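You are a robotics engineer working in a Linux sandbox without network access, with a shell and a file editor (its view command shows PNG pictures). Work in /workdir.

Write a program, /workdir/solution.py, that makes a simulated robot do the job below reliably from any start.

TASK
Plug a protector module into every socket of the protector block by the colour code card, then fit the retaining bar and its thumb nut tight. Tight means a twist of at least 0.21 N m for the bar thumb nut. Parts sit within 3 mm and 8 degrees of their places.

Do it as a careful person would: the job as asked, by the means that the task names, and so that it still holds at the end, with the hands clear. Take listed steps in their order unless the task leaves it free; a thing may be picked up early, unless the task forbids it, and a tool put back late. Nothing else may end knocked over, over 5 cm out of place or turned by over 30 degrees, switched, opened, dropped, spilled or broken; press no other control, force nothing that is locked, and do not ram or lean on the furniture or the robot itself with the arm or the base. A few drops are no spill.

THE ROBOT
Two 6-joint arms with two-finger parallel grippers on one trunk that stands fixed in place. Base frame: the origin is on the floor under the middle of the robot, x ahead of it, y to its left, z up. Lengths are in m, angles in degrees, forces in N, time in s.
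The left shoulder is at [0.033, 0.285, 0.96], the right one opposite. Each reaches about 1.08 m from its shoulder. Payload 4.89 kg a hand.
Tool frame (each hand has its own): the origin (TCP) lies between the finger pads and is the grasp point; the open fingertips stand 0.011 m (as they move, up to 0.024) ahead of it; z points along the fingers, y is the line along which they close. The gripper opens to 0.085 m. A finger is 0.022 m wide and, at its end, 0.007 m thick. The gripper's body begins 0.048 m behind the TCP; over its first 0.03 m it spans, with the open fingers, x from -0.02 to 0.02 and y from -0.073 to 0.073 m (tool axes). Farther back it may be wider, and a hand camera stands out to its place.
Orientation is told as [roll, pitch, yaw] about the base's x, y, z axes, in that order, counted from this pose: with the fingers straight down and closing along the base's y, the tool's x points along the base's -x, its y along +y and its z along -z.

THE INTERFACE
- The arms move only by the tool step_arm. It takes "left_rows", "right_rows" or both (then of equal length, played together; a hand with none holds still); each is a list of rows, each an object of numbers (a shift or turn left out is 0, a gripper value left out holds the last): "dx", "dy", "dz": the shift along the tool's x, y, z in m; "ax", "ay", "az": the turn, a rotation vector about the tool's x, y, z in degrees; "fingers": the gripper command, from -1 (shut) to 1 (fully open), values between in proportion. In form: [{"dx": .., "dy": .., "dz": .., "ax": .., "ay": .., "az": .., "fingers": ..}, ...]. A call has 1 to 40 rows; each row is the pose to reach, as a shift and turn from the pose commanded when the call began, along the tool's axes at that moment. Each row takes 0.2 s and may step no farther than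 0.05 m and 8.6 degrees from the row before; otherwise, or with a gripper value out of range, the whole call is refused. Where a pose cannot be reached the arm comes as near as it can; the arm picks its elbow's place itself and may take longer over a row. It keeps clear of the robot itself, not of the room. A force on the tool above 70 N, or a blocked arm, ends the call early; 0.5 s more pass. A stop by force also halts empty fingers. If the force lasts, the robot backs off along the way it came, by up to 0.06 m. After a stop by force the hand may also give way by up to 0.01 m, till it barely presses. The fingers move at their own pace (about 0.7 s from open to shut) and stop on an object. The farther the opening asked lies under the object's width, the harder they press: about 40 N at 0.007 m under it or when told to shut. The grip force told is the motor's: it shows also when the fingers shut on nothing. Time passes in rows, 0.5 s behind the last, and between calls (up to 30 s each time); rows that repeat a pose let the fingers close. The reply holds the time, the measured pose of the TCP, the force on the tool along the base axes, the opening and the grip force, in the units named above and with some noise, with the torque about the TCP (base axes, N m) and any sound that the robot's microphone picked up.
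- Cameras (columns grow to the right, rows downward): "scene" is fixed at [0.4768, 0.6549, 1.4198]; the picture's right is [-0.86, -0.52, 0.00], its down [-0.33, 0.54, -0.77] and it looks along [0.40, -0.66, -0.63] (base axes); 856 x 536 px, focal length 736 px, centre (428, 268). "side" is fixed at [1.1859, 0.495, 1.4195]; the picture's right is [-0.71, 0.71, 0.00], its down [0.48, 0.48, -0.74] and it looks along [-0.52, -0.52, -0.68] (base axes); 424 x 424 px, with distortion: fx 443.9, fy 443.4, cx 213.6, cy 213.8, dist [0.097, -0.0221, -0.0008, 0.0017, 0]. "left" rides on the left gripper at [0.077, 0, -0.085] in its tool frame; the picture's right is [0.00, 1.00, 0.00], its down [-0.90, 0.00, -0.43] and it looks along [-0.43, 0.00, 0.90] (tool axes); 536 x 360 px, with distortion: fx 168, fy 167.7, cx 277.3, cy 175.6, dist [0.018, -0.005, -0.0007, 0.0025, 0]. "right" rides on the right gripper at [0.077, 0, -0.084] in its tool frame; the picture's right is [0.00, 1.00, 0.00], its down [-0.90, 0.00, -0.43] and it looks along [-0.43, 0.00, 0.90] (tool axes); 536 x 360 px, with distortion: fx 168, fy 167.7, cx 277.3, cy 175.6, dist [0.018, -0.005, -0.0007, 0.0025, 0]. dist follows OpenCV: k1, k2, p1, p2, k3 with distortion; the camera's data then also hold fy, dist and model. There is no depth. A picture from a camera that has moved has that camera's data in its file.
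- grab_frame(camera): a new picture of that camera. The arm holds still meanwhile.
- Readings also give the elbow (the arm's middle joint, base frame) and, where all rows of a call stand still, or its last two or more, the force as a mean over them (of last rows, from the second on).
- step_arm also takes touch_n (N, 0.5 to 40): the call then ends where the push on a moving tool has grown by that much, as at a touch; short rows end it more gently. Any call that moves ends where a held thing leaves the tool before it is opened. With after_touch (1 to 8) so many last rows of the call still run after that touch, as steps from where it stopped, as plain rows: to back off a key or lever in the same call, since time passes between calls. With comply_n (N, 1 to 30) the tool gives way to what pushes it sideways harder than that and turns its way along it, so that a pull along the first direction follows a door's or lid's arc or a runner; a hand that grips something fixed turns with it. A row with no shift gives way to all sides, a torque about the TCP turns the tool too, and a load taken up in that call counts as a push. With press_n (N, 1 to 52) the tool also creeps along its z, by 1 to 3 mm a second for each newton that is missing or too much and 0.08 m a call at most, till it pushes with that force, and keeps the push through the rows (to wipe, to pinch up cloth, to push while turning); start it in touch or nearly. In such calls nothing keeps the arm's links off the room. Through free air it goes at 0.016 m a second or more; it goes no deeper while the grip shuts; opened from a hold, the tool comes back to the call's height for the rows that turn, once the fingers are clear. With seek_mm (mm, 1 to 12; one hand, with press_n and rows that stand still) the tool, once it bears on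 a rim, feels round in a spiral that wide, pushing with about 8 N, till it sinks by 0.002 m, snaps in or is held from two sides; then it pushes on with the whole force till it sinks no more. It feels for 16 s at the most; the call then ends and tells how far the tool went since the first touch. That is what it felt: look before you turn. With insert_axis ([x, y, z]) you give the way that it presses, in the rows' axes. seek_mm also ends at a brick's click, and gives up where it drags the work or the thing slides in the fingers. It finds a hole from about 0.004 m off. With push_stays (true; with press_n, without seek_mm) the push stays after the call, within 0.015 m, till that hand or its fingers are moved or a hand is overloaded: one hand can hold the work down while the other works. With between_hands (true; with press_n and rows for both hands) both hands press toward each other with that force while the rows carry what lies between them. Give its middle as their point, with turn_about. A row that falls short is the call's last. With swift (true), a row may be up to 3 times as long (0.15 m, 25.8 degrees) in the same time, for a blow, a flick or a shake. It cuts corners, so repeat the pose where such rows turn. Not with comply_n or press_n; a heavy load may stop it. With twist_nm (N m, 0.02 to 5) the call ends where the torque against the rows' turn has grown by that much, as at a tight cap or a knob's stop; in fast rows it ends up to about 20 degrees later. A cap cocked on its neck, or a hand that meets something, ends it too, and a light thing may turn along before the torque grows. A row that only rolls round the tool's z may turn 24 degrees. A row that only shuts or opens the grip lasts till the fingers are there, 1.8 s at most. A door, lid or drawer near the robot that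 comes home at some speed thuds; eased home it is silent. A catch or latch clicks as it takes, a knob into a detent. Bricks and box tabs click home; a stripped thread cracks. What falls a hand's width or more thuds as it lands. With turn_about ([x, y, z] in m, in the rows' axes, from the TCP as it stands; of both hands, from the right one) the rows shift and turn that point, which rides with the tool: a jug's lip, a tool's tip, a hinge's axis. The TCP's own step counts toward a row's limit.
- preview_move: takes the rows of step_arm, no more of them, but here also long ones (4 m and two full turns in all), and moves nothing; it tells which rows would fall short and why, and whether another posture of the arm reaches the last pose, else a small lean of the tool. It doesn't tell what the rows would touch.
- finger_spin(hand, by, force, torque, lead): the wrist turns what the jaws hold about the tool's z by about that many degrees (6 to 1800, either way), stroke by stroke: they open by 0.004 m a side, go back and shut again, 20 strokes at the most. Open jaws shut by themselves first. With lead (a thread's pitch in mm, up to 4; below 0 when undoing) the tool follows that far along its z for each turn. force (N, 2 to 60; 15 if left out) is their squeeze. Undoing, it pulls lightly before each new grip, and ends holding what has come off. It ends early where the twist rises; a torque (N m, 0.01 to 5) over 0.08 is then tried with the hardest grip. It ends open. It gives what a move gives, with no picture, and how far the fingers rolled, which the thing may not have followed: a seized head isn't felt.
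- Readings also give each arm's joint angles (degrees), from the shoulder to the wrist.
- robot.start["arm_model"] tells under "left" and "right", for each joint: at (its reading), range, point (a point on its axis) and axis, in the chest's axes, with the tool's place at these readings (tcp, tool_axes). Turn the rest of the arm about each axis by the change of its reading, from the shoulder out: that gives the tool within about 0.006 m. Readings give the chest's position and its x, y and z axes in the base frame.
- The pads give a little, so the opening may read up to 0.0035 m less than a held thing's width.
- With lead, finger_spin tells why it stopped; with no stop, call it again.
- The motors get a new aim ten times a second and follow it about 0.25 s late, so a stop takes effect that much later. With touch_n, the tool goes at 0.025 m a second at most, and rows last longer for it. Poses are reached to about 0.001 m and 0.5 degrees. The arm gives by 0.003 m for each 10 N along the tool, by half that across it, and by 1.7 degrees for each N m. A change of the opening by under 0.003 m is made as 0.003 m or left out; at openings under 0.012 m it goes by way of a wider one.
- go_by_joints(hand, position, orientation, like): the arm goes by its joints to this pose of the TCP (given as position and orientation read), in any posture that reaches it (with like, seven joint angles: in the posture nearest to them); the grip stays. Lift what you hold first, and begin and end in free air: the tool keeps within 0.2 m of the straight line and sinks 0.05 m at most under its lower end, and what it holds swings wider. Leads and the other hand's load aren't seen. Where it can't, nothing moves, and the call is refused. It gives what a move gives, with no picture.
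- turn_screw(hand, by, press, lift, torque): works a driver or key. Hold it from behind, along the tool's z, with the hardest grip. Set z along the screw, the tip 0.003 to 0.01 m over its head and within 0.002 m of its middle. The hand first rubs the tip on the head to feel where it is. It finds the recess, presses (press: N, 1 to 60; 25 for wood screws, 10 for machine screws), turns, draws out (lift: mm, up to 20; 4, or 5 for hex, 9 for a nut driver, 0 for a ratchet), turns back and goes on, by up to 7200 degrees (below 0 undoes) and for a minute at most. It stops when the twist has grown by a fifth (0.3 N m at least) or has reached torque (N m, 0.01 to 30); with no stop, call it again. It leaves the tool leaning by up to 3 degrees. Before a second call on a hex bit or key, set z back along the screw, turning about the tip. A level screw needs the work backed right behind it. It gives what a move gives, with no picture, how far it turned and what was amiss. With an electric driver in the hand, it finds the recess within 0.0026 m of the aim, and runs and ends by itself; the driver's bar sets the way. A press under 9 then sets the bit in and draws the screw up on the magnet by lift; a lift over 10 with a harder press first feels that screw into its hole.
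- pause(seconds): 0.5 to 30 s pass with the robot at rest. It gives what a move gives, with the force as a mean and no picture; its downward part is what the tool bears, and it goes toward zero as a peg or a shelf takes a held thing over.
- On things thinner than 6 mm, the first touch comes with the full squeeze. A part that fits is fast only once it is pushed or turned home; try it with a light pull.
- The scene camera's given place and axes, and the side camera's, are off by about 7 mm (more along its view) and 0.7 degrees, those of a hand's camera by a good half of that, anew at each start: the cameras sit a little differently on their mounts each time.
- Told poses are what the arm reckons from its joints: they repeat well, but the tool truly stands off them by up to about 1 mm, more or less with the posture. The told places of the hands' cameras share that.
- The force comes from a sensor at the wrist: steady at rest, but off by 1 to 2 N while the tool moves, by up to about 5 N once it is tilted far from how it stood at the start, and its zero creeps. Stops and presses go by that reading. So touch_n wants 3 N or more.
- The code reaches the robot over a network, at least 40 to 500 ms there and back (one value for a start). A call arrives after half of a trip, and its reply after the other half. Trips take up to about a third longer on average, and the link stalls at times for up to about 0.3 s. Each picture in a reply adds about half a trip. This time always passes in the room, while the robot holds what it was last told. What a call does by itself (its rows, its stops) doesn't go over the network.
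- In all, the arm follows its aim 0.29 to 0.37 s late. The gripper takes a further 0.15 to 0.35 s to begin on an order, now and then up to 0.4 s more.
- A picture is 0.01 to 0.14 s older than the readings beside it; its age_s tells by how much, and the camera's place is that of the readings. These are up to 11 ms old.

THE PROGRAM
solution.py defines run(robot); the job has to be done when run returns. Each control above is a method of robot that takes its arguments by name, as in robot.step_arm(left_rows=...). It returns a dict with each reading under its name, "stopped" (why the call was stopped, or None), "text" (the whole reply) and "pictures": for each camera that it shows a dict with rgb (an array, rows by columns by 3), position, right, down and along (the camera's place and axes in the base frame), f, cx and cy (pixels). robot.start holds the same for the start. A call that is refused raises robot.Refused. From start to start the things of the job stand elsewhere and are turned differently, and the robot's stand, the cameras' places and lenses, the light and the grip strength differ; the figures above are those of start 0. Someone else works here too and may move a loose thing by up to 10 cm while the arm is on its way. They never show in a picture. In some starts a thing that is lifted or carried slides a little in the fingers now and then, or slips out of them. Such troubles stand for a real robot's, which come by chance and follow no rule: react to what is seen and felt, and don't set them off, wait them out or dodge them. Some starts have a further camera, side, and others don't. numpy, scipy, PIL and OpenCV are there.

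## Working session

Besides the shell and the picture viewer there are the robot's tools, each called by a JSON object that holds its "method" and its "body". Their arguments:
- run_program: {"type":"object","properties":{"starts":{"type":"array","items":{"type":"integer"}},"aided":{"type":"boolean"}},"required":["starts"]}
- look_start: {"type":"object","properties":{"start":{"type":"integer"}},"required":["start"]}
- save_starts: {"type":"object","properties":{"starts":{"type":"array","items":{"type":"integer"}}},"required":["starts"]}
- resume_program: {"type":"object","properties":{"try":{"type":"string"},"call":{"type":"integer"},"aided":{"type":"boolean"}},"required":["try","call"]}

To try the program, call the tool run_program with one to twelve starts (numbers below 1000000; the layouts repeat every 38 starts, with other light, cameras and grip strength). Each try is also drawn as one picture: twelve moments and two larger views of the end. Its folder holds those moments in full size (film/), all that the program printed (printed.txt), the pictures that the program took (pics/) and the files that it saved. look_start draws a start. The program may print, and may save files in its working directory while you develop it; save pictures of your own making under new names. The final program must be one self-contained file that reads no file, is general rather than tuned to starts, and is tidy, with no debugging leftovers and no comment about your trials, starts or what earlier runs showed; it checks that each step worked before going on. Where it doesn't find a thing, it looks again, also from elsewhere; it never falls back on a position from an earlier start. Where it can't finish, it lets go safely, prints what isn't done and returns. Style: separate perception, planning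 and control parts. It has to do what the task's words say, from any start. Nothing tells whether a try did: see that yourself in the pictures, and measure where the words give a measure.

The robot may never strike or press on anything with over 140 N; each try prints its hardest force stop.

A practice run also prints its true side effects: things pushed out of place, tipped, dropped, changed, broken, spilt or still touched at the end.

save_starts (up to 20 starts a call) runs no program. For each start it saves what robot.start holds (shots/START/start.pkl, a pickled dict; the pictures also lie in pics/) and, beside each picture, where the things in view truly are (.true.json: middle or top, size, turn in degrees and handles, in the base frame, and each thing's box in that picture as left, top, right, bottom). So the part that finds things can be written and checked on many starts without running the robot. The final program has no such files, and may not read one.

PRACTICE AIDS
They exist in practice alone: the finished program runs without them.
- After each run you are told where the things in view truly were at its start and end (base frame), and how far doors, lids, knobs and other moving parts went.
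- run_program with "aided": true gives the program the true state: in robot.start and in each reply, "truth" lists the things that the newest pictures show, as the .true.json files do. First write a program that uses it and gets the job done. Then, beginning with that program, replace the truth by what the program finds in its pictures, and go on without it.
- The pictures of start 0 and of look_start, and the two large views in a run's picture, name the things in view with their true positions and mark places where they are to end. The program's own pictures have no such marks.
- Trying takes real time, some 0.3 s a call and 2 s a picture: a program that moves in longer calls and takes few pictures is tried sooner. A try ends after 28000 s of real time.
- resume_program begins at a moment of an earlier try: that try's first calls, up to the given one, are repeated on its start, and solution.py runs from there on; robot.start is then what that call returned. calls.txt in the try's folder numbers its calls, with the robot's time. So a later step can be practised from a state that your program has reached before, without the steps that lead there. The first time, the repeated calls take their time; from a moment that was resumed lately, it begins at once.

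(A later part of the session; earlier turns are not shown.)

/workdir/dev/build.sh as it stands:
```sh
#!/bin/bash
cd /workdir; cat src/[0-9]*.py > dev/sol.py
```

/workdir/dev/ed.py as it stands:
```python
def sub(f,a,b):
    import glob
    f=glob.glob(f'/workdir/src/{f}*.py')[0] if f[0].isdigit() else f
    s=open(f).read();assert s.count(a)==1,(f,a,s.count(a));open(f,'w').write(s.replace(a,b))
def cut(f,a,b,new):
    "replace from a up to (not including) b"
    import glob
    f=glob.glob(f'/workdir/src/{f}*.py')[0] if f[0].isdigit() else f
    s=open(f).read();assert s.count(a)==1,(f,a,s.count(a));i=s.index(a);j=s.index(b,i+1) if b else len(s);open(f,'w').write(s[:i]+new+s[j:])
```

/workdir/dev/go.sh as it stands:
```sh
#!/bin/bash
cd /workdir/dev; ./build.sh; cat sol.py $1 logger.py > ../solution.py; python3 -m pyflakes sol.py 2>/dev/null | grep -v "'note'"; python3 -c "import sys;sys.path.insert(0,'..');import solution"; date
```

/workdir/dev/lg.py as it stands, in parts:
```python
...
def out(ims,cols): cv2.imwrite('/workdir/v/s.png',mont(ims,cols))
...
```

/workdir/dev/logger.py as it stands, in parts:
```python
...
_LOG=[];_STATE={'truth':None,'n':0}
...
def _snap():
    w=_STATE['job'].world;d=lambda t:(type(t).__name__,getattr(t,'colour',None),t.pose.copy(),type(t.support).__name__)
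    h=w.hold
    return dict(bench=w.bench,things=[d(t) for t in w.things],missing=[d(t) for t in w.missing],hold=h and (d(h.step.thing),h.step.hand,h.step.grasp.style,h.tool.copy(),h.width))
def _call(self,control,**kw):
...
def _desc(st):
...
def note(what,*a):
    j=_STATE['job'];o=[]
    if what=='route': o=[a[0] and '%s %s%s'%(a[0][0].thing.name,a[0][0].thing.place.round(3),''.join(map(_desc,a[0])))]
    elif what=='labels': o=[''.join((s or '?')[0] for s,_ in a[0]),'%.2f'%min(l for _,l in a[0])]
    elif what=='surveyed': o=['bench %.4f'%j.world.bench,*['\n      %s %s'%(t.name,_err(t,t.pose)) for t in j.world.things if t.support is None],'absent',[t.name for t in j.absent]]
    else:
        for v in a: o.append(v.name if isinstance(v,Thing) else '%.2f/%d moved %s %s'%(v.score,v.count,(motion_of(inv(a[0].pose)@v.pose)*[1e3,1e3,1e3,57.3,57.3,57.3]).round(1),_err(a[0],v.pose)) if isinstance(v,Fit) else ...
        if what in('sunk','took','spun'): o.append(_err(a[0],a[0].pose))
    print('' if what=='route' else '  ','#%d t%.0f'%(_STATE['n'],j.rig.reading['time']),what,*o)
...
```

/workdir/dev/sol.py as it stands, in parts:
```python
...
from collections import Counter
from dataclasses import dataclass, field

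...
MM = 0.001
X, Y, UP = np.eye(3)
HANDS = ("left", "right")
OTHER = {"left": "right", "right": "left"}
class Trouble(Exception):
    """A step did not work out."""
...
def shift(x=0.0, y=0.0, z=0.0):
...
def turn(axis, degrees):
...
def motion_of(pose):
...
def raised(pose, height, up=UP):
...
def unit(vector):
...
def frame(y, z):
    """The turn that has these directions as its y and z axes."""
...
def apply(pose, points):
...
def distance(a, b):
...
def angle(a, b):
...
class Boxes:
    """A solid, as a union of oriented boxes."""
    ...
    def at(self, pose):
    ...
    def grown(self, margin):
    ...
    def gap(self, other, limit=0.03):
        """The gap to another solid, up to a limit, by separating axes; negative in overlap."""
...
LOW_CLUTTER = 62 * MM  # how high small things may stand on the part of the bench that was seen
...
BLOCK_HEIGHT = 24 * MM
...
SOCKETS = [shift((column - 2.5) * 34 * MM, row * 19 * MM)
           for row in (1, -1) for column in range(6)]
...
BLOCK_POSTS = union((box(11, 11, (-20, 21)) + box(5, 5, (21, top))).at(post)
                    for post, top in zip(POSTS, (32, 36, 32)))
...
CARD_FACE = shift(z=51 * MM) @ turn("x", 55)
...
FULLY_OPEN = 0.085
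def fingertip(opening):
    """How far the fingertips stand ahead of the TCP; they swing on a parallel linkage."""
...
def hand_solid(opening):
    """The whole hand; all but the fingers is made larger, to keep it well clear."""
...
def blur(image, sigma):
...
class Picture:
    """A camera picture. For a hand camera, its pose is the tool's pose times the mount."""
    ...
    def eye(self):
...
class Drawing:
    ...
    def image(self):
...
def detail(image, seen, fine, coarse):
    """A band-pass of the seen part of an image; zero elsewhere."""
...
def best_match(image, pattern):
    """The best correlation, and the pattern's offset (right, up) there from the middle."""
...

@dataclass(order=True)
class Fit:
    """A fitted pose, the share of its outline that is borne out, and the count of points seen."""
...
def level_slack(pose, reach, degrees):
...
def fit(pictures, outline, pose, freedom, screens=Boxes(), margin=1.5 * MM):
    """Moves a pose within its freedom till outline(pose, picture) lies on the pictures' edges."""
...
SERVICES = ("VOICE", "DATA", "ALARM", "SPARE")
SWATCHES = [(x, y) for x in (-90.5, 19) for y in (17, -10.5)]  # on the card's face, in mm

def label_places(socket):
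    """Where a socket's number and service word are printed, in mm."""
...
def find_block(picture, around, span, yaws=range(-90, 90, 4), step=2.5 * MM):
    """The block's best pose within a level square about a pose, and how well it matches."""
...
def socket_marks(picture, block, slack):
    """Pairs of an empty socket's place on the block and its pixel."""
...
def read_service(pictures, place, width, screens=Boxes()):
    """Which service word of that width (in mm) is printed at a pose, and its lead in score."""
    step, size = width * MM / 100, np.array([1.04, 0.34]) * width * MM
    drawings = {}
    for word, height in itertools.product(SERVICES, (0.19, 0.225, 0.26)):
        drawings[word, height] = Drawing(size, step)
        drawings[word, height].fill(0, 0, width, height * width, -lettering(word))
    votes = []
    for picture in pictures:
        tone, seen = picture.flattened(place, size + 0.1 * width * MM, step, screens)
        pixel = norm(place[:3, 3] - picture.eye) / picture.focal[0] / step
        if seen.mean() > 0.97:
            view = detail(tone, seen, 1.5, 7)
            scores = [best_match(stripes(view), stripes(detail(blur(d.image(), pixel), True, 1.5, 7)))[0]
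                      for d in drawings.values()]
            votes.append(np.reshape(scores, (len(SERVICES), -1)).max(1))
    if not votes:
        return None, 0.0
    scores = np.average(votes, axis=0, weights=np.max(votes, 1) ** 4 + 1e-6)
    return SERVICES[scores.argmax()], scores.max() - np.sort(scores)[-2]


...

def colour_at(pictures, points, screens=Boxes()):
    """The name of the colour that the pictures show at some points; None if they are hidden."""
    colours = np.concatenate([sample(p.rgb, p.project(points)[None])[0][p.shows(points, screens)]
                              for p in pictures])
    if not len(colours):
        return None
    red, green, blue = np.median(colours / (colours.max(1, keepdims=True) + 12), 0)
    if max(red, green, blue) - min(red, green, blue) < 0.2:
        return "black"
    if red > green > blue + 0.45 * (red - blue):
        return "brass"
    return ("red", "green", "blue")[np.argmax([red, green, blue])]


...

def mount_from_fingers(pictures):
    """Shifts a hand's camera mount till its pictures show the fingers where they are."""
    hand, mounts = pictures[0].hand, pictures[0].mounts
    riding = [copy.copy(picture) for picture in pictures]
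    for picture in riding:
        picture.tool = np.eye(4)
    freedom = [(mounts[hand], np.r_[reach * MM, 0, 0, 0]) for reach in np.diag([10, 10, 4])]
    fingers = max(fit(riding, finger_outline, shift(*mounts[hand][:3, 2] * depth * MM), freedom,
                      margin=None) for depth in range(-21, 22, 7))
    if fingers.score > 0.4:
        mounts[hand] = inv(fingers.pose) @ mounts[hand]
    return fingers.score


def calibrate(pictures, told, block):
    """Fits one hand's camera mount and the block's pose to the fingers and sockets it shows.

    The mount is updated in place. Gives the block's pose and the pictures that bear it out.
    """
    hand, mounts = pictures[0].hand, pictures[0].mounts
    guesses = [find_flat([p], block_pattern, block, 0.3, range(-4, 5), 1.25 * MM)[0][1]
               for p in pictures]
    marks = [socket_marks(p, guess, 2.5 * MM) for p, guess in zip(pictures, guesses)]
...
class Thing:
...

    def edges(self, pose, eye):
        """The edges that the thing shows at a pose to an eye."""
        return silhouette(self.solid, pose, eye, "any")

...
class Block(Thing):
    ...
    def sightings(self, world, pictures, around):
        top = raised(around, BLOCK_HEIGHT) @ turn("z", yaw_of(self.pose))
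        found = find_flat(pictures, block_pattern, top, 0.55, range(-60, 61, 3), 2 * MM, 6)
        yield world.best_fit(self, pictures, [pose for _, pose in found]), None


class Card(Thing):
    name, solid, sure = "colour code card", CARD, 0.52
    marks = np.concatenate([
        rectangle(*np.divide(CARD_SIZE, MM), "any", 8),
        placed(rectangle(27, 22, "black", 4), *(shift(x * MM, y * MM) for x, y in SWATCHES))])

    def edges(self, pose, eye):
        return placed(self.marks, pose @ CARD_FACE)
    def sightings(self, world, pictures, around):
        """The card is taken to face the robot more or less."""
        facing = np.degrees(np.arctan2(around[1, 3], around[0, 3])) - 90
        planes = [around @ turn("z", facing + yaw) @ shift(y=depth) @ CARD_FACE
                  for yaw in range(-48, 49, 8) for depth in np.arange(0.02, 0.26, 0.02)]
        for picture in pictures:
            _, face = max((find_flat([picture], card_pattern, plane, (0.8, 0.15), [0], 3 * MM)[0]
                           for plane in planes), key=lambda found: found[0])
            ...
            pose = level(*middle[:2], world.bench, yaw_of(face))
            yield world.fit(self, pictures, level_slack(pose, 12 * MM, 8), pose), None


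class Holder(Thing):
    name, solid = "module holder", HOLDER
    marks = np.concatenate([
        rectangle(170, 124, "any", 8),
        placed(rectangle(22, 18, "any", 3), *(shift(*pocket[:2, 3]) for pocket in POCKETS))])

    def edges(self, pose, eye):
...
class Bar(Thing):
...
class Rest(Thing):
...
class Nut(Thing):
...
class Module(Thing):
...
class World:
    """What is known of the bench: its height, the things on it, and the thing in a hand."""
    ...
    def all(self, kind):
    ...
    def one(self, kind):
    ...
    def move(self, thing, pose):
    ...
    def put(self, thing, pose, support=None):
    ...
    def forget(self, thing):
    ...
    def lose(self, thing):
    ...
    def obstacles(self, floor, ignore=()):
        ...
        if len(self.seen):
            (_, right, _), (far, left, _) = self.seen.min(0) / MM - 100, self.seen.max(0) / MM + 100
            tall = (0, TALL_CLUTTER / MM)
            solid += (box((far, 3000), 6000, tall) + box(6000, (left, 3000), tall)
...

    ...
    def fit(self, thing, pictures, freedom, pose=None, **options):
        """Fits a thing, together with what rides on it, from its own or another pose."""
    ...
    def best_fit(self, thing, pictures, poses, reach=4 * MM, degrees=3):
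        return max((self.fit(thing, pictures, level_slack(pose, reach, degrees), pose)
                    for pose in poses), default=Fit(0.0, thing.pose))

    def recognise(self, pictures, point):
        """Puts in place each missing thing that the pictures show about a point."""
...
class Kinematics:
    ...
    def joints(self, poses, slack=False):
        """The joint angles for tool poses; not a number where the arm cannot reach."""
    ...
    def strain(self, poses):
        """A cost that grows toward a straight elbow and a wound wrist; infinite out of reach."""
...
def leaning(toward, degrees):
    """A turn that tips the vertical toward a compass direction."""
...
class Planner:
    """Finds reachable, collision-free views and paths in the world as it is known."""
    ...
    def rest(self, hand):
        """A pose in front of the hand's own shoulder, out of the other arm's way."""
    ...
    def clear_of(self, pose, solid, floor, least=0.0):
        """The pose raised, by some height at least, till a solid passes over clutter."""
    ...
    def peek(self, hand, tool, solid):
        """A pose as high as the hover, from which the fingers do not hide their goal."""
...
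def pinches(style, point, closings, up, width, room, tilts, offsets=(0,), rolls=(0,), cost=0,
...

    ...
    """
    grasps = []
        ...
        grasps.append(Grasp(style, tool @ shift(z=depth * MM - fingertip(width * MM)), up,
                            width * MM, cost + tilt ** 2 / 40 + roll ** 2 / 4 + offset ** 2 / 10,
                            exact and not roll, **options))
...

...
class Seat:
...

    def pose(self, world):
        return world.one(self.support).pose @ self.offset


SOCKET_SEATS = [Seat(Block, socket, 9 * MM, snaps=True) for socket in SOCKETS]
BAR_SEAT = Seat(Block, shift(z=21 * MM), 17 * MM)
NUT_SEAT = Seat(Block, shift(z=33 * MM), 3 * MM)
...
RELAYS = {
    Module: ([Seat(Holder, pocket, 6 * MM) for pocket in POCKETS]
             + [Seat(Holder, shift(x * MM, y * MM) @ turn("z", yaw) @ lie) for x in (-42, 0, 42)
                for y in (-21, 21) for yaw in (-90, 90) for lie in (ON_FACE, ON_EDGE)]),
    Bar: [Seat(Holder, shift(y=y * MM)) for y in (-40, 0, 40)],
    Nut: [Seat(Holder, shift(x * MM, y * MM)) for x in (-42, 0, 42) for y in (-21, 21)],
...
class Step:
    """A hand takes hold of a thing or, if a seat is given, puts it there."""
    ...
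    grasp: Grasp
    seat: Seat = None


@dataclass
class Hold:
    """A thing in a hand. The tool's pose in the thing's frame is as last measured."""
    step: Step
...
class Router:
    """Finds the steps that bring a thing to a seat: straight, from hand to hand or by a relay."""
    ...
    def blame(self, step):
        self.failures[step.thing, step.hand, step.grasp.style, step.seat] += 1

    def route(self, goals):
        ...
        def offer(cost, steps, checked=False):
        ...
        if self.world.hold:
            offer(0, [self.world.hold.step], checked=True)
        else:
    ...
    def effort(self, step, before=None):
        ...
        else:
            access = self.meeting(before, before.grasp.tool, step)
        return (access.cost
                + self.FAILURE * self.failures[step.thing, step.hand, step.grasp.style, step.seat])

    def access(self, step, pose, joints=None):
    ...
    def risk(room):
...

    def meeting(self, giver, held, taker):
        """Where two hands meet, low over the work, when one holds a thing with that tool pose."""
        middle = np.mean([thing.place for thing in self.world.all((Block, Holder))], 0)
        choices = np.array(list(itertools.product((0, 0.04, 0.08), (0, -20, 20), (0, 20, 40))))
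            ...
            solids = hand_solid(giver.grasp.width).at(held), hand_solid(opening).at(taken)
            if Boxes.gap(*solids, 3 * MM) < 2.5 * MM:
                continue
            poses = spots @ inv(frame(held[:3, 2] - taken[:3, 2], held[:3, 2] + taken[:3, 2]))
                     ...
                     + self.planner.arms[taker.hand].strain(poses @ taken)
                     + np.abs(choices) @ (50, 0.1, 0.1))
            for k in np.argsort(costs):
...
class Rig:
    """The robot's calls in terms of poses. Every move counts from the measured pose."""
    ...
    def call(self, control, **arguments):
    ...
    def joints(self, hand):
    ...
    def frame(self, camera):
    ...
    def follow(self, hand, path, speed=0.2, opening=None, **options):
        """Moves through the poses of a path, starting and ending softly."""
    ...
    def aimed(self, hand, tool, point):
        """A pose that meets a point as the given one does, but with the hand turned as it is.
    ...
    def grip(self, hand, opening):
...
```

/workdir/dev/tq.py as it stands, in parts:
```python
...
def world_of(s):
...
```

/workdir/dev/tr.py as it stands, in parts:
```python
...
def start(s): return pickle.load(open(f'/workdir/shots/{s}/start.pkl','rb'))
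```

```bash
cd /workdir/dev; python3 - <<'E'
from ed import *
sub('44','roll ** 2 / 4','roll ** 2 / 3')
cut('44','@dataclass\nclass Hold:','@dataclass(order=True)\nclass Access','')
sub('44','''    def pose(self, world):
        return world.one(self.support).pose @ self.offset
''','''    def pose(self, world):
        return world.one(self.support).pose @ self.offset

    def holds(self, thing, world):
        return thing.offset(self.pose(world)) < 2.5 * MM
''')
sub('44','offer(0, [self.world.hold.step], checked=True)','offer(0, [self.world.hold], checked=True)')
sub('44','access = self.meeting(before, before.grasp.tool, step)','access = self.meeting(before, step)')
sub('44','''        return (access.cost
                + self.FAILURE * self.failures[step.thing, step.hand, step.grasp.style, step.seat])
''','''        failures = self.failures[step.kind]
        return access.cost + self.FAILURE * failures if failures < 4 else np.inf
''')
sub('44','''    seat: Seat = None
''','''    seat: Seat = None

    @property
    def kind(self):
        return self.thing, self.hand, self.grasp.style, self.seat
''')
sub('44','self.failures[step.thing, step.hand, step.grasp.style, step.seat] += 1','self.failures[step.kind] += 1')
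sub('44','''    def meeting(self, giver, held, taker):
        """Where two hands meet, low over the work, when one holds a thing with that tool pose."""
''','''    def meeting(self, giver, taker):
        """Where two hands meet, low over the work, to pass a thing from one grasp to another."""
        held = giver.grasp.tool
''')
sub('44','if Boxes.gap(*solids, 3 * MM) < 2.5 * MM:\n                continue','room = Boxes.gap(*solids, 5 * MM)\n            if room < MM:\n                continue')
sub('44','+ np.abs(choices) @ (50, 0.1, 0.1))','+ np.abs(choices) @ (50, 0.1, 0.1) + self.risk(room) / 2)')
sub('25','''            (_, right, _), (far, left, _) = self.seen.min(0) / MM - 100, self.seen.max(0) / MM + 100
''','''            right, (far, left, _) = self.seen[:, 1].min() / MM - 130, self.seen.max(0) / MM + 100
''')
sub('25','''    def edges(self, pose, eye):
        """The edges that the thing''','''    def offset(self, pose):
        """How far the thing is from a pose, at its worst corner and by its nearest like pose."""
        corners = self.solid.at(pose).corners()
        return min(norm(self.solid.at(like).corners() - corners, axis=2).max()
                   for like in self.pose @ self.symmetries)

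    def edges(self, pose, eye):
        """The edges that the thing''')
sub('25','''        yield world.best_fit(self, pictures, [pose for _, pose in found]), None


class Card''','''        yield world.best_fit(self, pictures, [pose for _, pose in found]), None

    def read(self, pictures):
        """The service printed at each socket; None unless all are clear."""
        words = [read_service(pictures, self.pose @ shift(*np.array(label_places(socket)[1]) * MM),
                              29.6, BLOCK_POSTS.at(self.pose)) for socket in SOCKETS]
        return words if all(words) else None


class Card''')
sub('25','''            yield world.fit(self, pictures, level_slack(pose, 12 * MM, 8), pose), None
''','''            yield world.fit(self, pictures, level_slack(pose, 12 * MM, 8), pose), None

    def read(self, pictures):
        """The colour printed beside each service; None unless all are clear."""
        face = self.pose @ CARD_FACE
        code = {read_service(pictures, face @ shift((x + 51.5) * MM, y * MM), 65):
                colour_at(pictures, apply(face, np.array([[x, y, 0]]) * MM)) for x, y in SWATCHES}
        return code if set(code) == set(SERVICES) and set(code.values()) == set(COLOURS) else None
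''')
sub('22','''SWATCHES =''','''COLOURS = ("black", "blue", "red", "green")
SWATCHES =''')
sub('22','is printed at a pose, and its lead in score.','is printed at a pose; None if it is unclear.')
cut('22','            view = detail(tone, seen, 1.5, 7)\n','def colour_at','''            view = strokes(tone, seen)
            scores = [best_match(view, strokes(blur(drawing.image(), pixel)))[0]
                      for drawing in drawings.values()]
            votes.append(np.reshape(scores, (len(SERVICES), -1)).max(1))
    if not votes:
        return None
    scores = np.average(votes, axis=0, weights=np.max(votes, 1) ** 4 + 1e-6)
    return SERVICES[scores.argmax()] if scores.max() - np.sort(scores)[-2] > 0.1 else None


def strokes(image, seen=True):
    """The fine, upright detail by which printed words differ."""
    fine = detail(image, seen, 1.5, 7)
    return fine - blur(fine, (9, 0.1))


''')
E
cat > ../src/62_mover.py <<'E'
class Mover:
    """Takes the hands from pose to pose, and minds what they hold."""

    def __init__(self, rig, planner):
        self.rig, self.planner, self.world = rig, planner, planner.world

    def load(self, hand):
        hold = self.world.hold
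        return hold.thing.solid.at(inv(hold.grasp.tool)) if hold and hold.hand == hand else Boxes()

    def solid(self, hand, opening=None):
        return hand_solid(round(opening or self.rig.opening(hand), 3)) + self.load(hand)

    def travel(self, hand, goal, opening=None, alone=True):
        """Goes to a pose by a clear way. Unless they are to meet, the other hand makes room."""
        other = OTHER[hand]
        if alone:
            self.park(other)
        path = self.planner.path(hand, self.rig.pose(hand), goal, self.solid(hand, opening),
                                 self.solid(other).at(self.rig.pose(other)))
        if distance(self.rig.pose(hand), path[0]) > 0.02 and opening is not None:
            self.glide(hand, path[:1])
        self.glide(hand, path, opening=opening)

    def glide(self, hand, path, speed=0.22, opening=None):
        stopped = self.rig.follow(hand, path, speed, opening)
        self.check_hold()
        if stopped or distance(self.rig.pose(hand), path[-1]) > 8 * MM:
            raise Trouble(f"the {hand} hand did not get through ({stopped or 'it fell short'})")

    def feel(self, hand, goal, **how):
        touched = self.rig.feel(hand, goal, **how)
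        self.check_hold()
        return touched

    def withdraw(self, hand, way=UP, length=0.045):
        self.glide(hand, [raised(self.rig.pose(hand), length, way)], speed=0.07)

    def park(self, hand):
        if distance(self.rig.pose(hand), self.planner.rest(hand)) > 0.02:
            self.travel(hand, self.planner.rest(hand), alone=False)

    def check_hold(self):
        """Keeps track of the held thing, and notices if it has left the fingers."""
        hold = self.world.hold
        if not hold:
            return
        hold.thing.pose = self.rig.pose(hold.hand) @ inv(hold.grasp.tool)
        if ("left the tool" in (self.rig.reading["stopped"] or "")
                or self.rig.opening(hold.hand) < hold.grasp.width - 3.5 * MM):
            self.world.hold = None
            self.world.lose(hold.thing)
            self.rig.grip(hold.hand, hold.grasp.width + 6 * MM)
            raise Trouble(f"the {hold.thing.name} slipped out of the {hold.hand} hand")


class Lookout:
    """Moves the hand cameras about to find things and to keep the world up to date."""

    def __init__(self, mover):
        self.mover, self.rig = mover, mover.rig
        self.planner, self.world = mover.planner, mover.world

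    def picture(self, hand):
        picture = self.rig.picture(hand)
        picture.load = self.mover.load(hand).grown(2 * MM).at(picture.tool)
        return picture

    def view(self, point, hands=HANDS, opening=FULLY_OPEN, **how):
        """A picture of a point by the best placed hand, in a list; empty if none gets there."""
        if self.world.hold:
            hands, opening = [self.world.hold.hand], None
        views = []
        for hand in hands:
            cost, pose = self.planner.view(hand, self.rig.joints(hand),
                                           self.mover.solid(hand, opening), point, **how)
            if pose is not None:
                views.append((cost + 50 * distance(pose, self.rig.pose(hand)), hand, pose))
        if not views:
            return []
        _, hand, pose = min(views)
        self.mover.travel(hand, pose, opening)
        return [self.picture(hand)]

    def circle(self, point, count=5, reach=0.17):
        """Pictures of a point from all round."""
        return sum((self.view(point, reach=reach, side=leaning(bearing, 35)[:3, 2])
                    for bearing in 180 + np.arange(count) * 360 / count), [])

    def sight_block(self, hand, guesses):
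        """Looks at guessed poses of the block, then all over the bench, till it is in mid view."""
        height, told = self.world.bench + BLOCK_HEIGHT, self.rig.mounts[hand]
        for guess in [*guesses, *(shift(x, y, height) for x in (0.8, 0.6) for y in (0.2, -0.1))]:
            for lean in (0, -0.3, 0.3):
                pictures = self.view(guess[:3, 3], [hand], side=(lean, 0, 1), yaw=0)
                if not pictures:
                    break
                mount_from_fingers(pictures, told)
                _, pose = find_block(pictures[0], shift(*guess[:3, 3]), 0.6)
                if len(socket_marks(pictures[0], pose, 3 * MM)) >= 3:
                    if distance(pose, guess) < 0.04:
                        return pose, pictures
                    guess = pose
        raise Trouble("the protector block was not found")

    def study_block(self, hand, guesses):
        """Measures the block and the hand's camera mount from several sides."""
        told, outward = self.rig.mounts[hand], self.planner.arms[hand].mirror
        for _ in range(4):
            pose, pictures = self.sight_block(hand, guesses)
            for opening, side, yaw in ((0.04, (0, -0.2, 1), 95), (0.025, (-0.7, 0, 1), 0),
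                                       (FULLY_OPEN, (0, 0.4, 1), -95)):
                pictures += self.view(pose[:3, 3], [hand], opening, side=outward * side,
                                      yaw=outward[1] * yaw)
            mount_from_fingers(pictures, told)
            pose, sound = calibrate(pictures, told, pose)
            if len(sound) >= 3 and pictures[-1] in sound:
                return pose, sound
            guesses = [pose]
        raise Trouble("the protector block could not be measured")

    def read(self, thing, face, pictures, hands=HANDS):
        """What is printed on a thing's face; more pictures are taken till that is clear."""
        for yaw in (0, 90, -90, 45, -45, 135, -135):
            if reading := thing.read(pictures):
                return reading
            side = turn("z", yaw / 4)[:3, :3] @ face[:3, 2] + UP - 0.3 * X
            pictures = pictures + self.view(face[:3, 3], hands, side=side, yaw=yaw)
        raise Trouble(f"the {thing.name} could not be read")

    def search(self):
        """Looks in widening rings about each missing thing; gives up on those it cannot find."""
        world, absent = self.world, []
        while world.missing:
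            thing, pictures = world.missing[0], []
            middle = np.r_[thing.place[:2], world.bench + 0.02]
            for radius, count in ((0.08, 4), (0.19, 6), (0.32, 8)):
                for bearing in np.arange(count) * 360 / count:
                    if thing not in world.missing:
                        break
                    point = middle + radius * turn("z", bearing)[:3, 1]
                    picture = self.view(point, reach=0.21)
                    pictures += picture
                    if picture and len(pictures) >= 4:
                        focus = middle if len(pictures) == 4 else point
                        pictures.sort(key=lambda picture: norm(picture.eye - focus))
                        world.recognise(pictures[:4], focus)
            if thing in world.missing:
                world.forget(thing)
                absent.append(thing)
        return absent

    def confirm(self, thing, picture):
        """Measures a thing afresh from close by, and notices if it has gone from its place."""
        for part in filter(None, (thing.support, thing)):
            near, wide = (functools.partial(self.world.best_fit, part, [picture], [part.pose],
                                            reach * MM, degrees)
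                          for reach, degrees in ((4, 4), (12, 12)))
            found = near()
            if found.score < part.sure:
                found = max(found, wide())
            note("confirm", part, found)
            if found.score < part.sure - 0.1:
                self.world.lose(part)
                raise Trouble(f"the {part.name} is not where it was")
            self.world.move(part, found.pose)

    def confirm_hold(self, picture, felt=False):
        """Measures how the held thing sits between the pads, where it may have slid.

        One picture tells little along its line of sight, so the thing is taken to have slid
        across that line, or on a level if its height has just been felt.
        """
        hold, bare, tool = self.world.hold, copy.copy(picture), picture.tool
        bare.load, pads = Boxes(), apply(tool, (0, 0, fingertip(hold.grasp.width)))
        slide = np.cross(UP if felt else pads - picture.eye, tool[:3, 1])
        plane = shift(*pads) @ frame(slide, tool[:3, 1])
        moves = shift(y=6 * MM), turn("z", 6), shift(x=(0.3 if felt else 1) * MM), turn("x", 0.5)
        found = self.world.fit(hold.thing, [bare], [(plane, motion_of(move)) for move in moves])
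        note("held", hold.thing, found)
        if found.score > hold.thing.sure - 0.1:
            hold.grasp.tool = inv(found.pose) @ tool


E
cat > ../src/64_hands.py <<'E'
class Hands:
    """Picks things up, hands them over, puts them in their seats and turns the nut."""

    PUSH = 28  # newtons, to snap a module home
    TIGHT = 0.3  # newton metres, to be safely over what the nut needs
    # Where a seat is tried, in mm from where it is seen.
    NUDGES = ((0, 0), (0, 0), (1.2, 0), (-1.2, 0), (2.4, 0), (-2.4, 0), (0, 1.2), (0, -1.2))

    def __init__(self, lookout, router):
        self.lookout, self.router, self.mover = lookout, router, lookout.mover
        self.rig, self.planner, self.world = lookout.rig, lookout.planner, lookout.world

    def perform(self, step):
        if step.seat:
            self.place(step)
        elif self.world.hold:
            self.hand_over(step)
        else:
            self.pick(step)

    def approach(self, step):
        """The access for a step as things stand, the tool's goal, and the solid that goes there."""
        pose = step.seat.pose(self.world) if step.seat else step.thing.pose
        access = self.router.access(step, pose, self.rig.joints(step.hand))
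        if access.pose is None:
            raise Trouble(f"the {step.hand} hand has no room for the {step.thing.name}")
        return (access, access.pose @ step.grasp.tool,
                self.mover.solid(step.hand, None if step.seat else access.opening))

    def arrive(self, step):
        """Brings a hand over the step's goal, as that is seen from there."""
        hand, seat = step.hand, step.seat
        access, tool, solid = self.approach(step)
        self.mover.travel(hand, self.planner.peek(hand, tool, solid),
                          None if seat else access.opening)
        picture = self.lookout.picture(hand)
        self.lookout.confirm(self.world.one(seat.support) if seat else step.thing, picture)
        if seat and seat.depth:
            self.lookout.confirm_hold(picture)
        access, tool, solid = self.approach(step)
        hover, now = self.planner.hover(tool, solid), self.rig.pose(hand)
        if distance(now, hover) > 3 * MM or angle(now, hover) > 3:
            self.mover.travel(hand, hover)
        if not seat and abs(self.rig.opening(hand) - access.opening) > 2.5 * MM:
            self.rig.grip(hand, access.opening)
        return access

    def close_in(self, step, pose):
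        """Feels its way from the hover to a grasp on a thing at that pose."""
        hand, grasp, rig = step.hand, step.grasp, self.rig
        tool, up = pose @ grasp.tool, pose[:3, :3] @ grasp.up
        tips = apply(tool, (0, 0, fingertip(grasp.width)))
        if not self.mover.feel(hand, raised(tool, 6 * MM, up)):
            if grasp.lands and rig.opening(hand) > grasp.width + 8 * MM:
                rig.grip(hand, grasp.width + 5.5 * MM)
            self.mover.feel(hand, raised(rig.aimed(hand, tool, tips), -4 * MM * grasp.lands, up),
                            force=3.5, speed=0.012)
        short = (rig.pose(hand) - tool)[:3, 3] @ up
        note("closed in", step.thing, round(short / MM, 1))
        if short > (6 if self.world.hold else 3) * MM:
            raise Trouble(f"the {hand} fingers met something on their way to the {step.thing.name}")
        return raised(pose, short * grasp.lands, up)

    def take(self, step, pose):
        """Grasps a thing at that pose; gives the step with the grasp as it turned out."""
        grasp = step.grasp
        miss = inv(self.close_in(step, pose) @ grasp.tool) @ self.rig.pose(step.hand)
        width = self.rig.grip(step.hand, grasp.width - grasp.squeeze)
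        note("took", step.thing, round((width - grasp.width) / MM, 1))
        if abs(width - grasp.width) > 3 * MM:
            raise Trouble(f"the {step.hand} hand missed the {step.thing.name}")
        tool = grasp.tool @ shift(x=miss[0, 3], z=miss[2, 3])
        return replace(step, grasp=replace(grasp, tool=tool))

    def pick(self, step):
        access = self.arrive(step)
        try:
            self.world.hold = self.take(step, access.pose)
        except Trouble:
            self.world.lose(step.thing)
            self.let_go(step.hand, access.opening)
            raise
        self.world.forget(step.thing)
        self.mover.withdraw(step.hand)

    def let_go(self, hand, opening, way=UP):
        self.rig.grip(hand, opening)
        self.mover.withdraw(hand, way)

    def hand_over(self, step):
        given = self.world.hold
        meeting = self.router.meeting(given, step)
        self.mover.travel(given.hand, meeting.giver)
        pose = self.rig.pose(given.hand) @ inv(meeting.giver) @ meeting.pose
        ready = pose @ raised(step.grasp.tool, 0.045, step.grasp.up)
        self.mover.travel(step.hand, ready, meeting.opening, alone=False)
        try:
            self.world.hold = self.take(step, pose)
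        except Trouble:
            self.let_go(step.hand, meeting.opening, pose[:3, :3] @ step.grasp.up)
            raise
        self.let_go(given.hand, given.grasp.width + 12 * MM,
                    (meeting.giver @ inv(given.grasp.tool))[:3, :3] @ given.grasp.up)

    def place(self, step):
        access = self.arrive(step)
        pose = self.insert(step, inv(step.seat.pose(self.world)) @ access.pose)
        self.world.hold = None
        self.world.put(step.thing, pose, self.world.one(step.seat.support))
        self.let_go(step.hand, access.opening)

    def insert(self, step, flip):
        """Lowers the held thing into its seat. Where it meets the rim, it looks and tries anew."""
        hand, seat, grasp = step.hand, step.seat, step.grasp
        for nudge in self.NUDGES:
            pose = seat.pose(self.world) @ flip
            short = self.lower(step, pose @ shift(*np.multiply(nudge, MM)))
            note("sunk", step.thing, round(short / MM, 1), self.rig.sounds.strip())
            if "snap" in self.rig.sounds if seat.snaps else short < (seat.depth / 2 or 6 * MM):
                return pose
            if not seat.depth or short > seat.depth + 5 * MM:
                break
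            grasp.tool = raised(grasp.tool, short - seat.depth)
            self.mover.withdraw(hand, length=seat.depth + 6 * MM)
            picture = self.lookout.picture(hand)
            self.lookout.confirm(self.world.one(seat.support), picture)
            self.lookout.confirm_hold(picture, felt=True)
        raise Trouble(f"the {step.thing.name} did not go into its place")

    def lower(self, step, pose):
        """Pushes the held thing down to a pose; gives the height by which it stays short.

        The arm gives under the push, more along the tool than across it, and aims past by that.
        """
        hand, seat, tool = step.hand, step.seat, pose @ step.grasp.tool
        self.rig.sounds = ""
        if not self.mover.feel(hand, raised(tool, seat.depth + 6 * MM)):
            goal = self.rig.aimed(hand, tool, pose[:3, 3])
            force, past = (self.PUSH, 12 * MM) if seat.snaps else (4, 5 * MM)
            beyond = raised(goal, -past, goal[:3, :3] @ ((0.5, 0.5, 1) * goal[2, :3]))
            self.mover.feel(hand, beyond, force=force, speed=0.011,
                            then=[beyond, beyond, goal, goal])
        return step.thing.pose[2, 3] - pose[2, 3]

    def tighten(self, step):
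        """Runs the nut down its stud till the twist is reached."""
        access = self.arrive(step)
        self.close_in(step, access.pose)
        for _ in range(6):
            stopped = self.rig.call("finger_spin", hand=step.hand, by=900, lead=1.0,
                                    torque=self.TIGHT)
            note("spun", step.thing, stopped, self.rig.reading.get("fingers rolled"), self.rig.pose(step.hand)[2, 3])
            if stopped:
                break
        self.mover.withdraw(step.hand)
        if "torque" not in (stopped or ""):
            raise Trouble("the thumb nut did not come tight")


E
cat > ../src/70_job.py <<'E'
# ======================================================================================
# The job
# ======================================================================================

class Job:
    def __init__(self, robot):
        self.start, self.world, self.rig = robot.start, World(), Rig(robot)
        planner = Planner(robot.start, self.world, self.rig.mounts)
        self.router, self.mover = Router(planner), Mover(self.rig, planner)
        self.lookout = Lookout(self.mover)
        self.hands = Hands(self.lookout, self.router)
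        self.absent = []

    def survey(self):
        """Finds everything, and works out which colour each socket is to get."""
        world, lookout = self.world, self.lookout
        bench = shift(0.75, 0, world.bench + BLOCK_HEIGHT)
        guesses = [find_block(Picture(data), bench, 1.0, step=3 * MM)
                   for data in self.start["pictures"].values()]
        guesses = [pose for _, pose in sorted(guesses, key=lambda guess: -guess[0])]
        hand = "left" if guesses[0][1, 3] > 0 else "right"
        block, card, holder = world.missing = [Block(bench), Card(bench), Holder(bench)]
        first, pictures = lookout.study_block(hand, guesses)
        world.put(block, first)
        services = lookout.read(block, block.pose, pictures, [hand])
        note("labels", services)
        block.pose, more = lookout.study_block(OTHER[hand], [first])
        block.pose[2, 3] = (block.pose[2, 3] + first[2, 3]) / 2
        world.bench = block.pose[2, 3] - BLOCK_HEIGHT
        card.pose = holder.pose = block.pose
        world.recognise(pictures, block.place)
        world.recognise(more, block.place)
        lookout.search()
        code = lookout.read(card, card.pose @ CARD_FACE, pictures + more)
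        colours = [code[service] for service in services]
        world.lose(holder)
        world.missing += [Bar(holder.pose), Nut(holder.pose)] + [Module(holder.pose, c) for c in colours]
        self.absent = lookout.search()
        world.put(Rest(bench), world.one(Bar).pose)
        note("surveyed")
        return {seat: f"{colour} module" for seat, colour in zip(SOCKET_SEATS, colours)}

    def goals(self, wanted):
        world = self.world
        seated = {seat: thing for seat, name in wanted.items() for thing in world.things
                  if thing.name == name and seat.holds(thing, world)}
        loose = [thing for thing in world.things if thing not in seated.values()]
        loose += [world.hold.thing] if world.hold else []
        return {seat: [thing for thing in loose if thing.name == name]
                for seat, name in wanted.items() if seat not in seated}

    def deliver(self, wanted, leave=0):
        """Brings a thing of the wanted name to each seat."""
        troubles = 0
        while troubles < 8:
            step = None
            try:
                self.absent += self.lookout.search()
                goals = self.goals(wanted)
                if len(goals) <= leave:
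                    return True
                route = self.router.route(goals)
                note("route", route)
                if route is None:
                    return False
                step = route[0]
                self.hands.perform(step)
            except Trouble as trouble:
                print(f"Trying again: {trouble}.")
                troubles += 1
                if step:
                    self.router.blame(step)
        return False

    def do(self):
        if self.deliver(self.survey()) and self.deliver({BAR_SEAT: Bar.name}) and self.deliver({NUT_SEAT: Nut.name}):
            nut = self.world.one(Nut)
            self.hands.tighten(min((Step(nut, hand, SPINNING_GRASP) for hand in HANDS), key=self.router.effort))
        for hand in HANDS:
            self.mover.park(hand)


def run(robot):
    Job(robot).do()
E
python3 - <<'E'
from ed import *
sub('10','import dataclass, field','import dataclass, field, replace')
cut('23','def mount_from_fingers','def calibrate','''def mount_from_fingers(pictures, told):
    """Shifts a hand's camera mount, from the told one, till the fingers show where they are."""
    hand, mounts = pictures[0].hand, pictures[0].mounts
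    mounts[hand] = told
    riding = [copy.copy(picture) for picture in pictures]
    for picture in riding:
        picture.tool = np.eye(4)
    freedom = [(told, np.r_[reach * MM, 0, 0, 0]) for reach in np.diag([10, 10, 4])]
    fingers = max(fit(riding, finger_outline, shift(*told[:3, 2] * depth * MM), freedom,
                      margin=None) for depth in range(-21, 22, 7))
    if fingers.score > 0.4:
        mounts[hand] = inv(fingers.pose) @ told


''')
sub('25','''        return max((self.fit(thing, pictures, level_slack(pose, reach, degrees), pose)''','''        degrees *= not isinstance(thing, Nut)
        return max((self.fit(thing, pictures, level_slack(pose, reach, degrees), pose)''')
sub('logger.py',"hold=h and (d(h.step.thing),h.step.hand,h.step.grasp.style,h.tool.copy(),h.width))","hold=h and (d(h.thing),h.hand,h.grasp.style,h.grasp.tool.copy(),h.grasp.width))")
sub('logger.py',"o=[''.join((s or '?')[0] for s,_ in a[0]),'%.2f'%min(l for _,l in a[0])]","o=[''.join(s[0] for s in a[0])]")
E
cat > e7.py <<'E'

_do0=Job.do
def _window(self,goals,offs,tag):
    H=self.hands
    while True:
        step=self.router.route(self.goals(goals))[0]
        if step.seat in goals:break
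        H.perform(step)
    acc=H.arrive(step);soft=replace(step,seat=replace(step.seat,snaps=False));o=[]
    for x,y in offs:
        s=H.lower(soft,acc.pose@shift(x*MM,y*MM));d=(inv(acc.pose)@step.thing.pose)[:3,3]/MM
        o.append('(%.1f,%.1f)>%.1f'%(x,y,s/MM));self.mover.withdraw(step.hand,length=step.seat.depth+7*MM-s)
    print('WINDOW',tag,_desc(replace(step,seat=None)),*o)
def _do(self):
    w=self.world;want=self.survey()
    if w.one(Bar).place[0]>.97:
        self.survey=lambda:want
        return _do0(self)
    rng=np.random.default_rng(int(w.one(Bar).place[1]*1e6)%1000)
    _window(self,want,[(x,0) for x in np.arange(-2.4,2.5,.6)]+[(0,y) for y in (-3,-2,-1,1,2,3)],'socket')
    self.deliver(want,leave=6)
    def drop(things,name,pos):
        seats={s:things for s in RELAYS[type(things[0])]+[BAR_SEAT]*(name=='retaining bar')+[NUT_SEAT]*(name=='nut')+SOCKET_SEATS*(name=='protector module')}
        r=self.router.route(seats)
        if not r: return
        self.hands.perform(r[0]);h=w.hold;t=h.thing
        tool=self.rig.pose(h.hand);tool=shift(*(pos-t.place)[:2],-.05)@tool
        tool=self.hands.planner.clear_of(tool,self.mover.solid(h.hand),LOW_CLUTTER)
        for k in range(30):
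            if np.isfinite(self.hands.planner.arms[h.hand].strain(tool)):break
            tool=raised(tool,.01,unit((self.hands.planner.arms[h.hand].base-tool[:3,3])*(1,1,0)))
        try:self.mover.travel(h.hand,tool)
        except Trouble as e: print(e)
        w.hold=None;before=[x['centre'] for x in _STATE['truth'] if name in x['name']]
        self.rig.grip(h.hand,h.grasp.width+.02);self.rig.call('pause',seconds=1);w.missing=[t]
        self.lookout.view(np.r_[t.place[:2],.77])
        T=[x for x in _STATE['truth'] if name in x['name']];known=[apply(m.pose,(0,0,.0145)) for m in w.all(Module)]+done
        T=[x for x in T if name!='protector module' or min(norm(x['centre']-k) for k in known)>.006]
        if not T: return
        x=min(T,key=lambda x:norm(x['centre']-t.place));done.append(np.array(x['centre']))
        n=_STATE['n'];self.lookout.circle(np.array(x['centre']));_LOG.append(dict(kind='drop',n=n,m=_STATE['n'],truth=x,thing=(type(t).__name__,getattr(t,'colour',None))))
        print('DROP',t.name,t.place.round(3),x['centre'],x['tilt'])
    done=[]
    for i in range(5):
        S=w.one(Block if i!=1 else Holder)
        try: drop([m for m in w.all(Module) if not isinstance(m.support,Block)],'protector module',apply(S.pose,(*rng.uniform(-1,1,2)*(.11,.05),0)))
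        except Trouble as e: print(e)
    for things,name in (([w.one(Nut)],'nut'),([w.one(Bar)],'retaining bar')):
        try: drop(things,name,apply(w.one(Block).pose,(*rng.uniform(-1,1,2)*(.11,.04),0)))
        except Trouble as e: print(e)
Job.do=_do
E
./go.sh e7.py; python3 tq.py '[6,19,26,30,34]' | grep -o -E "^[0-9]+ |[LR]:end[^ ]*>shelf L:end[^ ]*|NO ROUTE.*" | tr '\n' ' '; python3 -c "
from tq import *
print([s for s in range(38) if world_of(s).one(Bar).place[0]<.97])"
```

```text
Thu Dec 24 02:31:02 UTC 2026
6  R:end+14r16>shelf L:end>S[32] 19  R:end+29r16>shelf L:end-12>S[31] 26  R:end+29r13>shelf L:end>S 30  R:end+14r16>shelf L:end>S 34  R:endr13>shelf L:end+12>S[34] [0, 1, 2, 3, 4, 5, 7, 8, 9, 10, 12, 13, 14, 15, 16, 18, 20, 22, 23, 25, 28, 29, 32]
```

```bash
cd /workdir/dev; python3 - <<'E'
from ed import *
sub('e7.py','''        r=self.router.route(seats)
        if not r: return
        self.hands.perform(r[0]);h=w.hold;t=h.thing''','''        if name=='nut': _window(self,{NUT_SEAT:Nut.name},[(x,0) for x in (-6,-4,-3,-2,-1,0,1,2,3,4,6)],'nut')
        else:
            r=self.router.route(seats)
            if not r: return
            self.hands.perform(r[0])
        h=w.hold;t=h.thing''')
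E
./go.sh e7.py
```

```text
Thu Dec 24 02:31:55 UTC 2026
```

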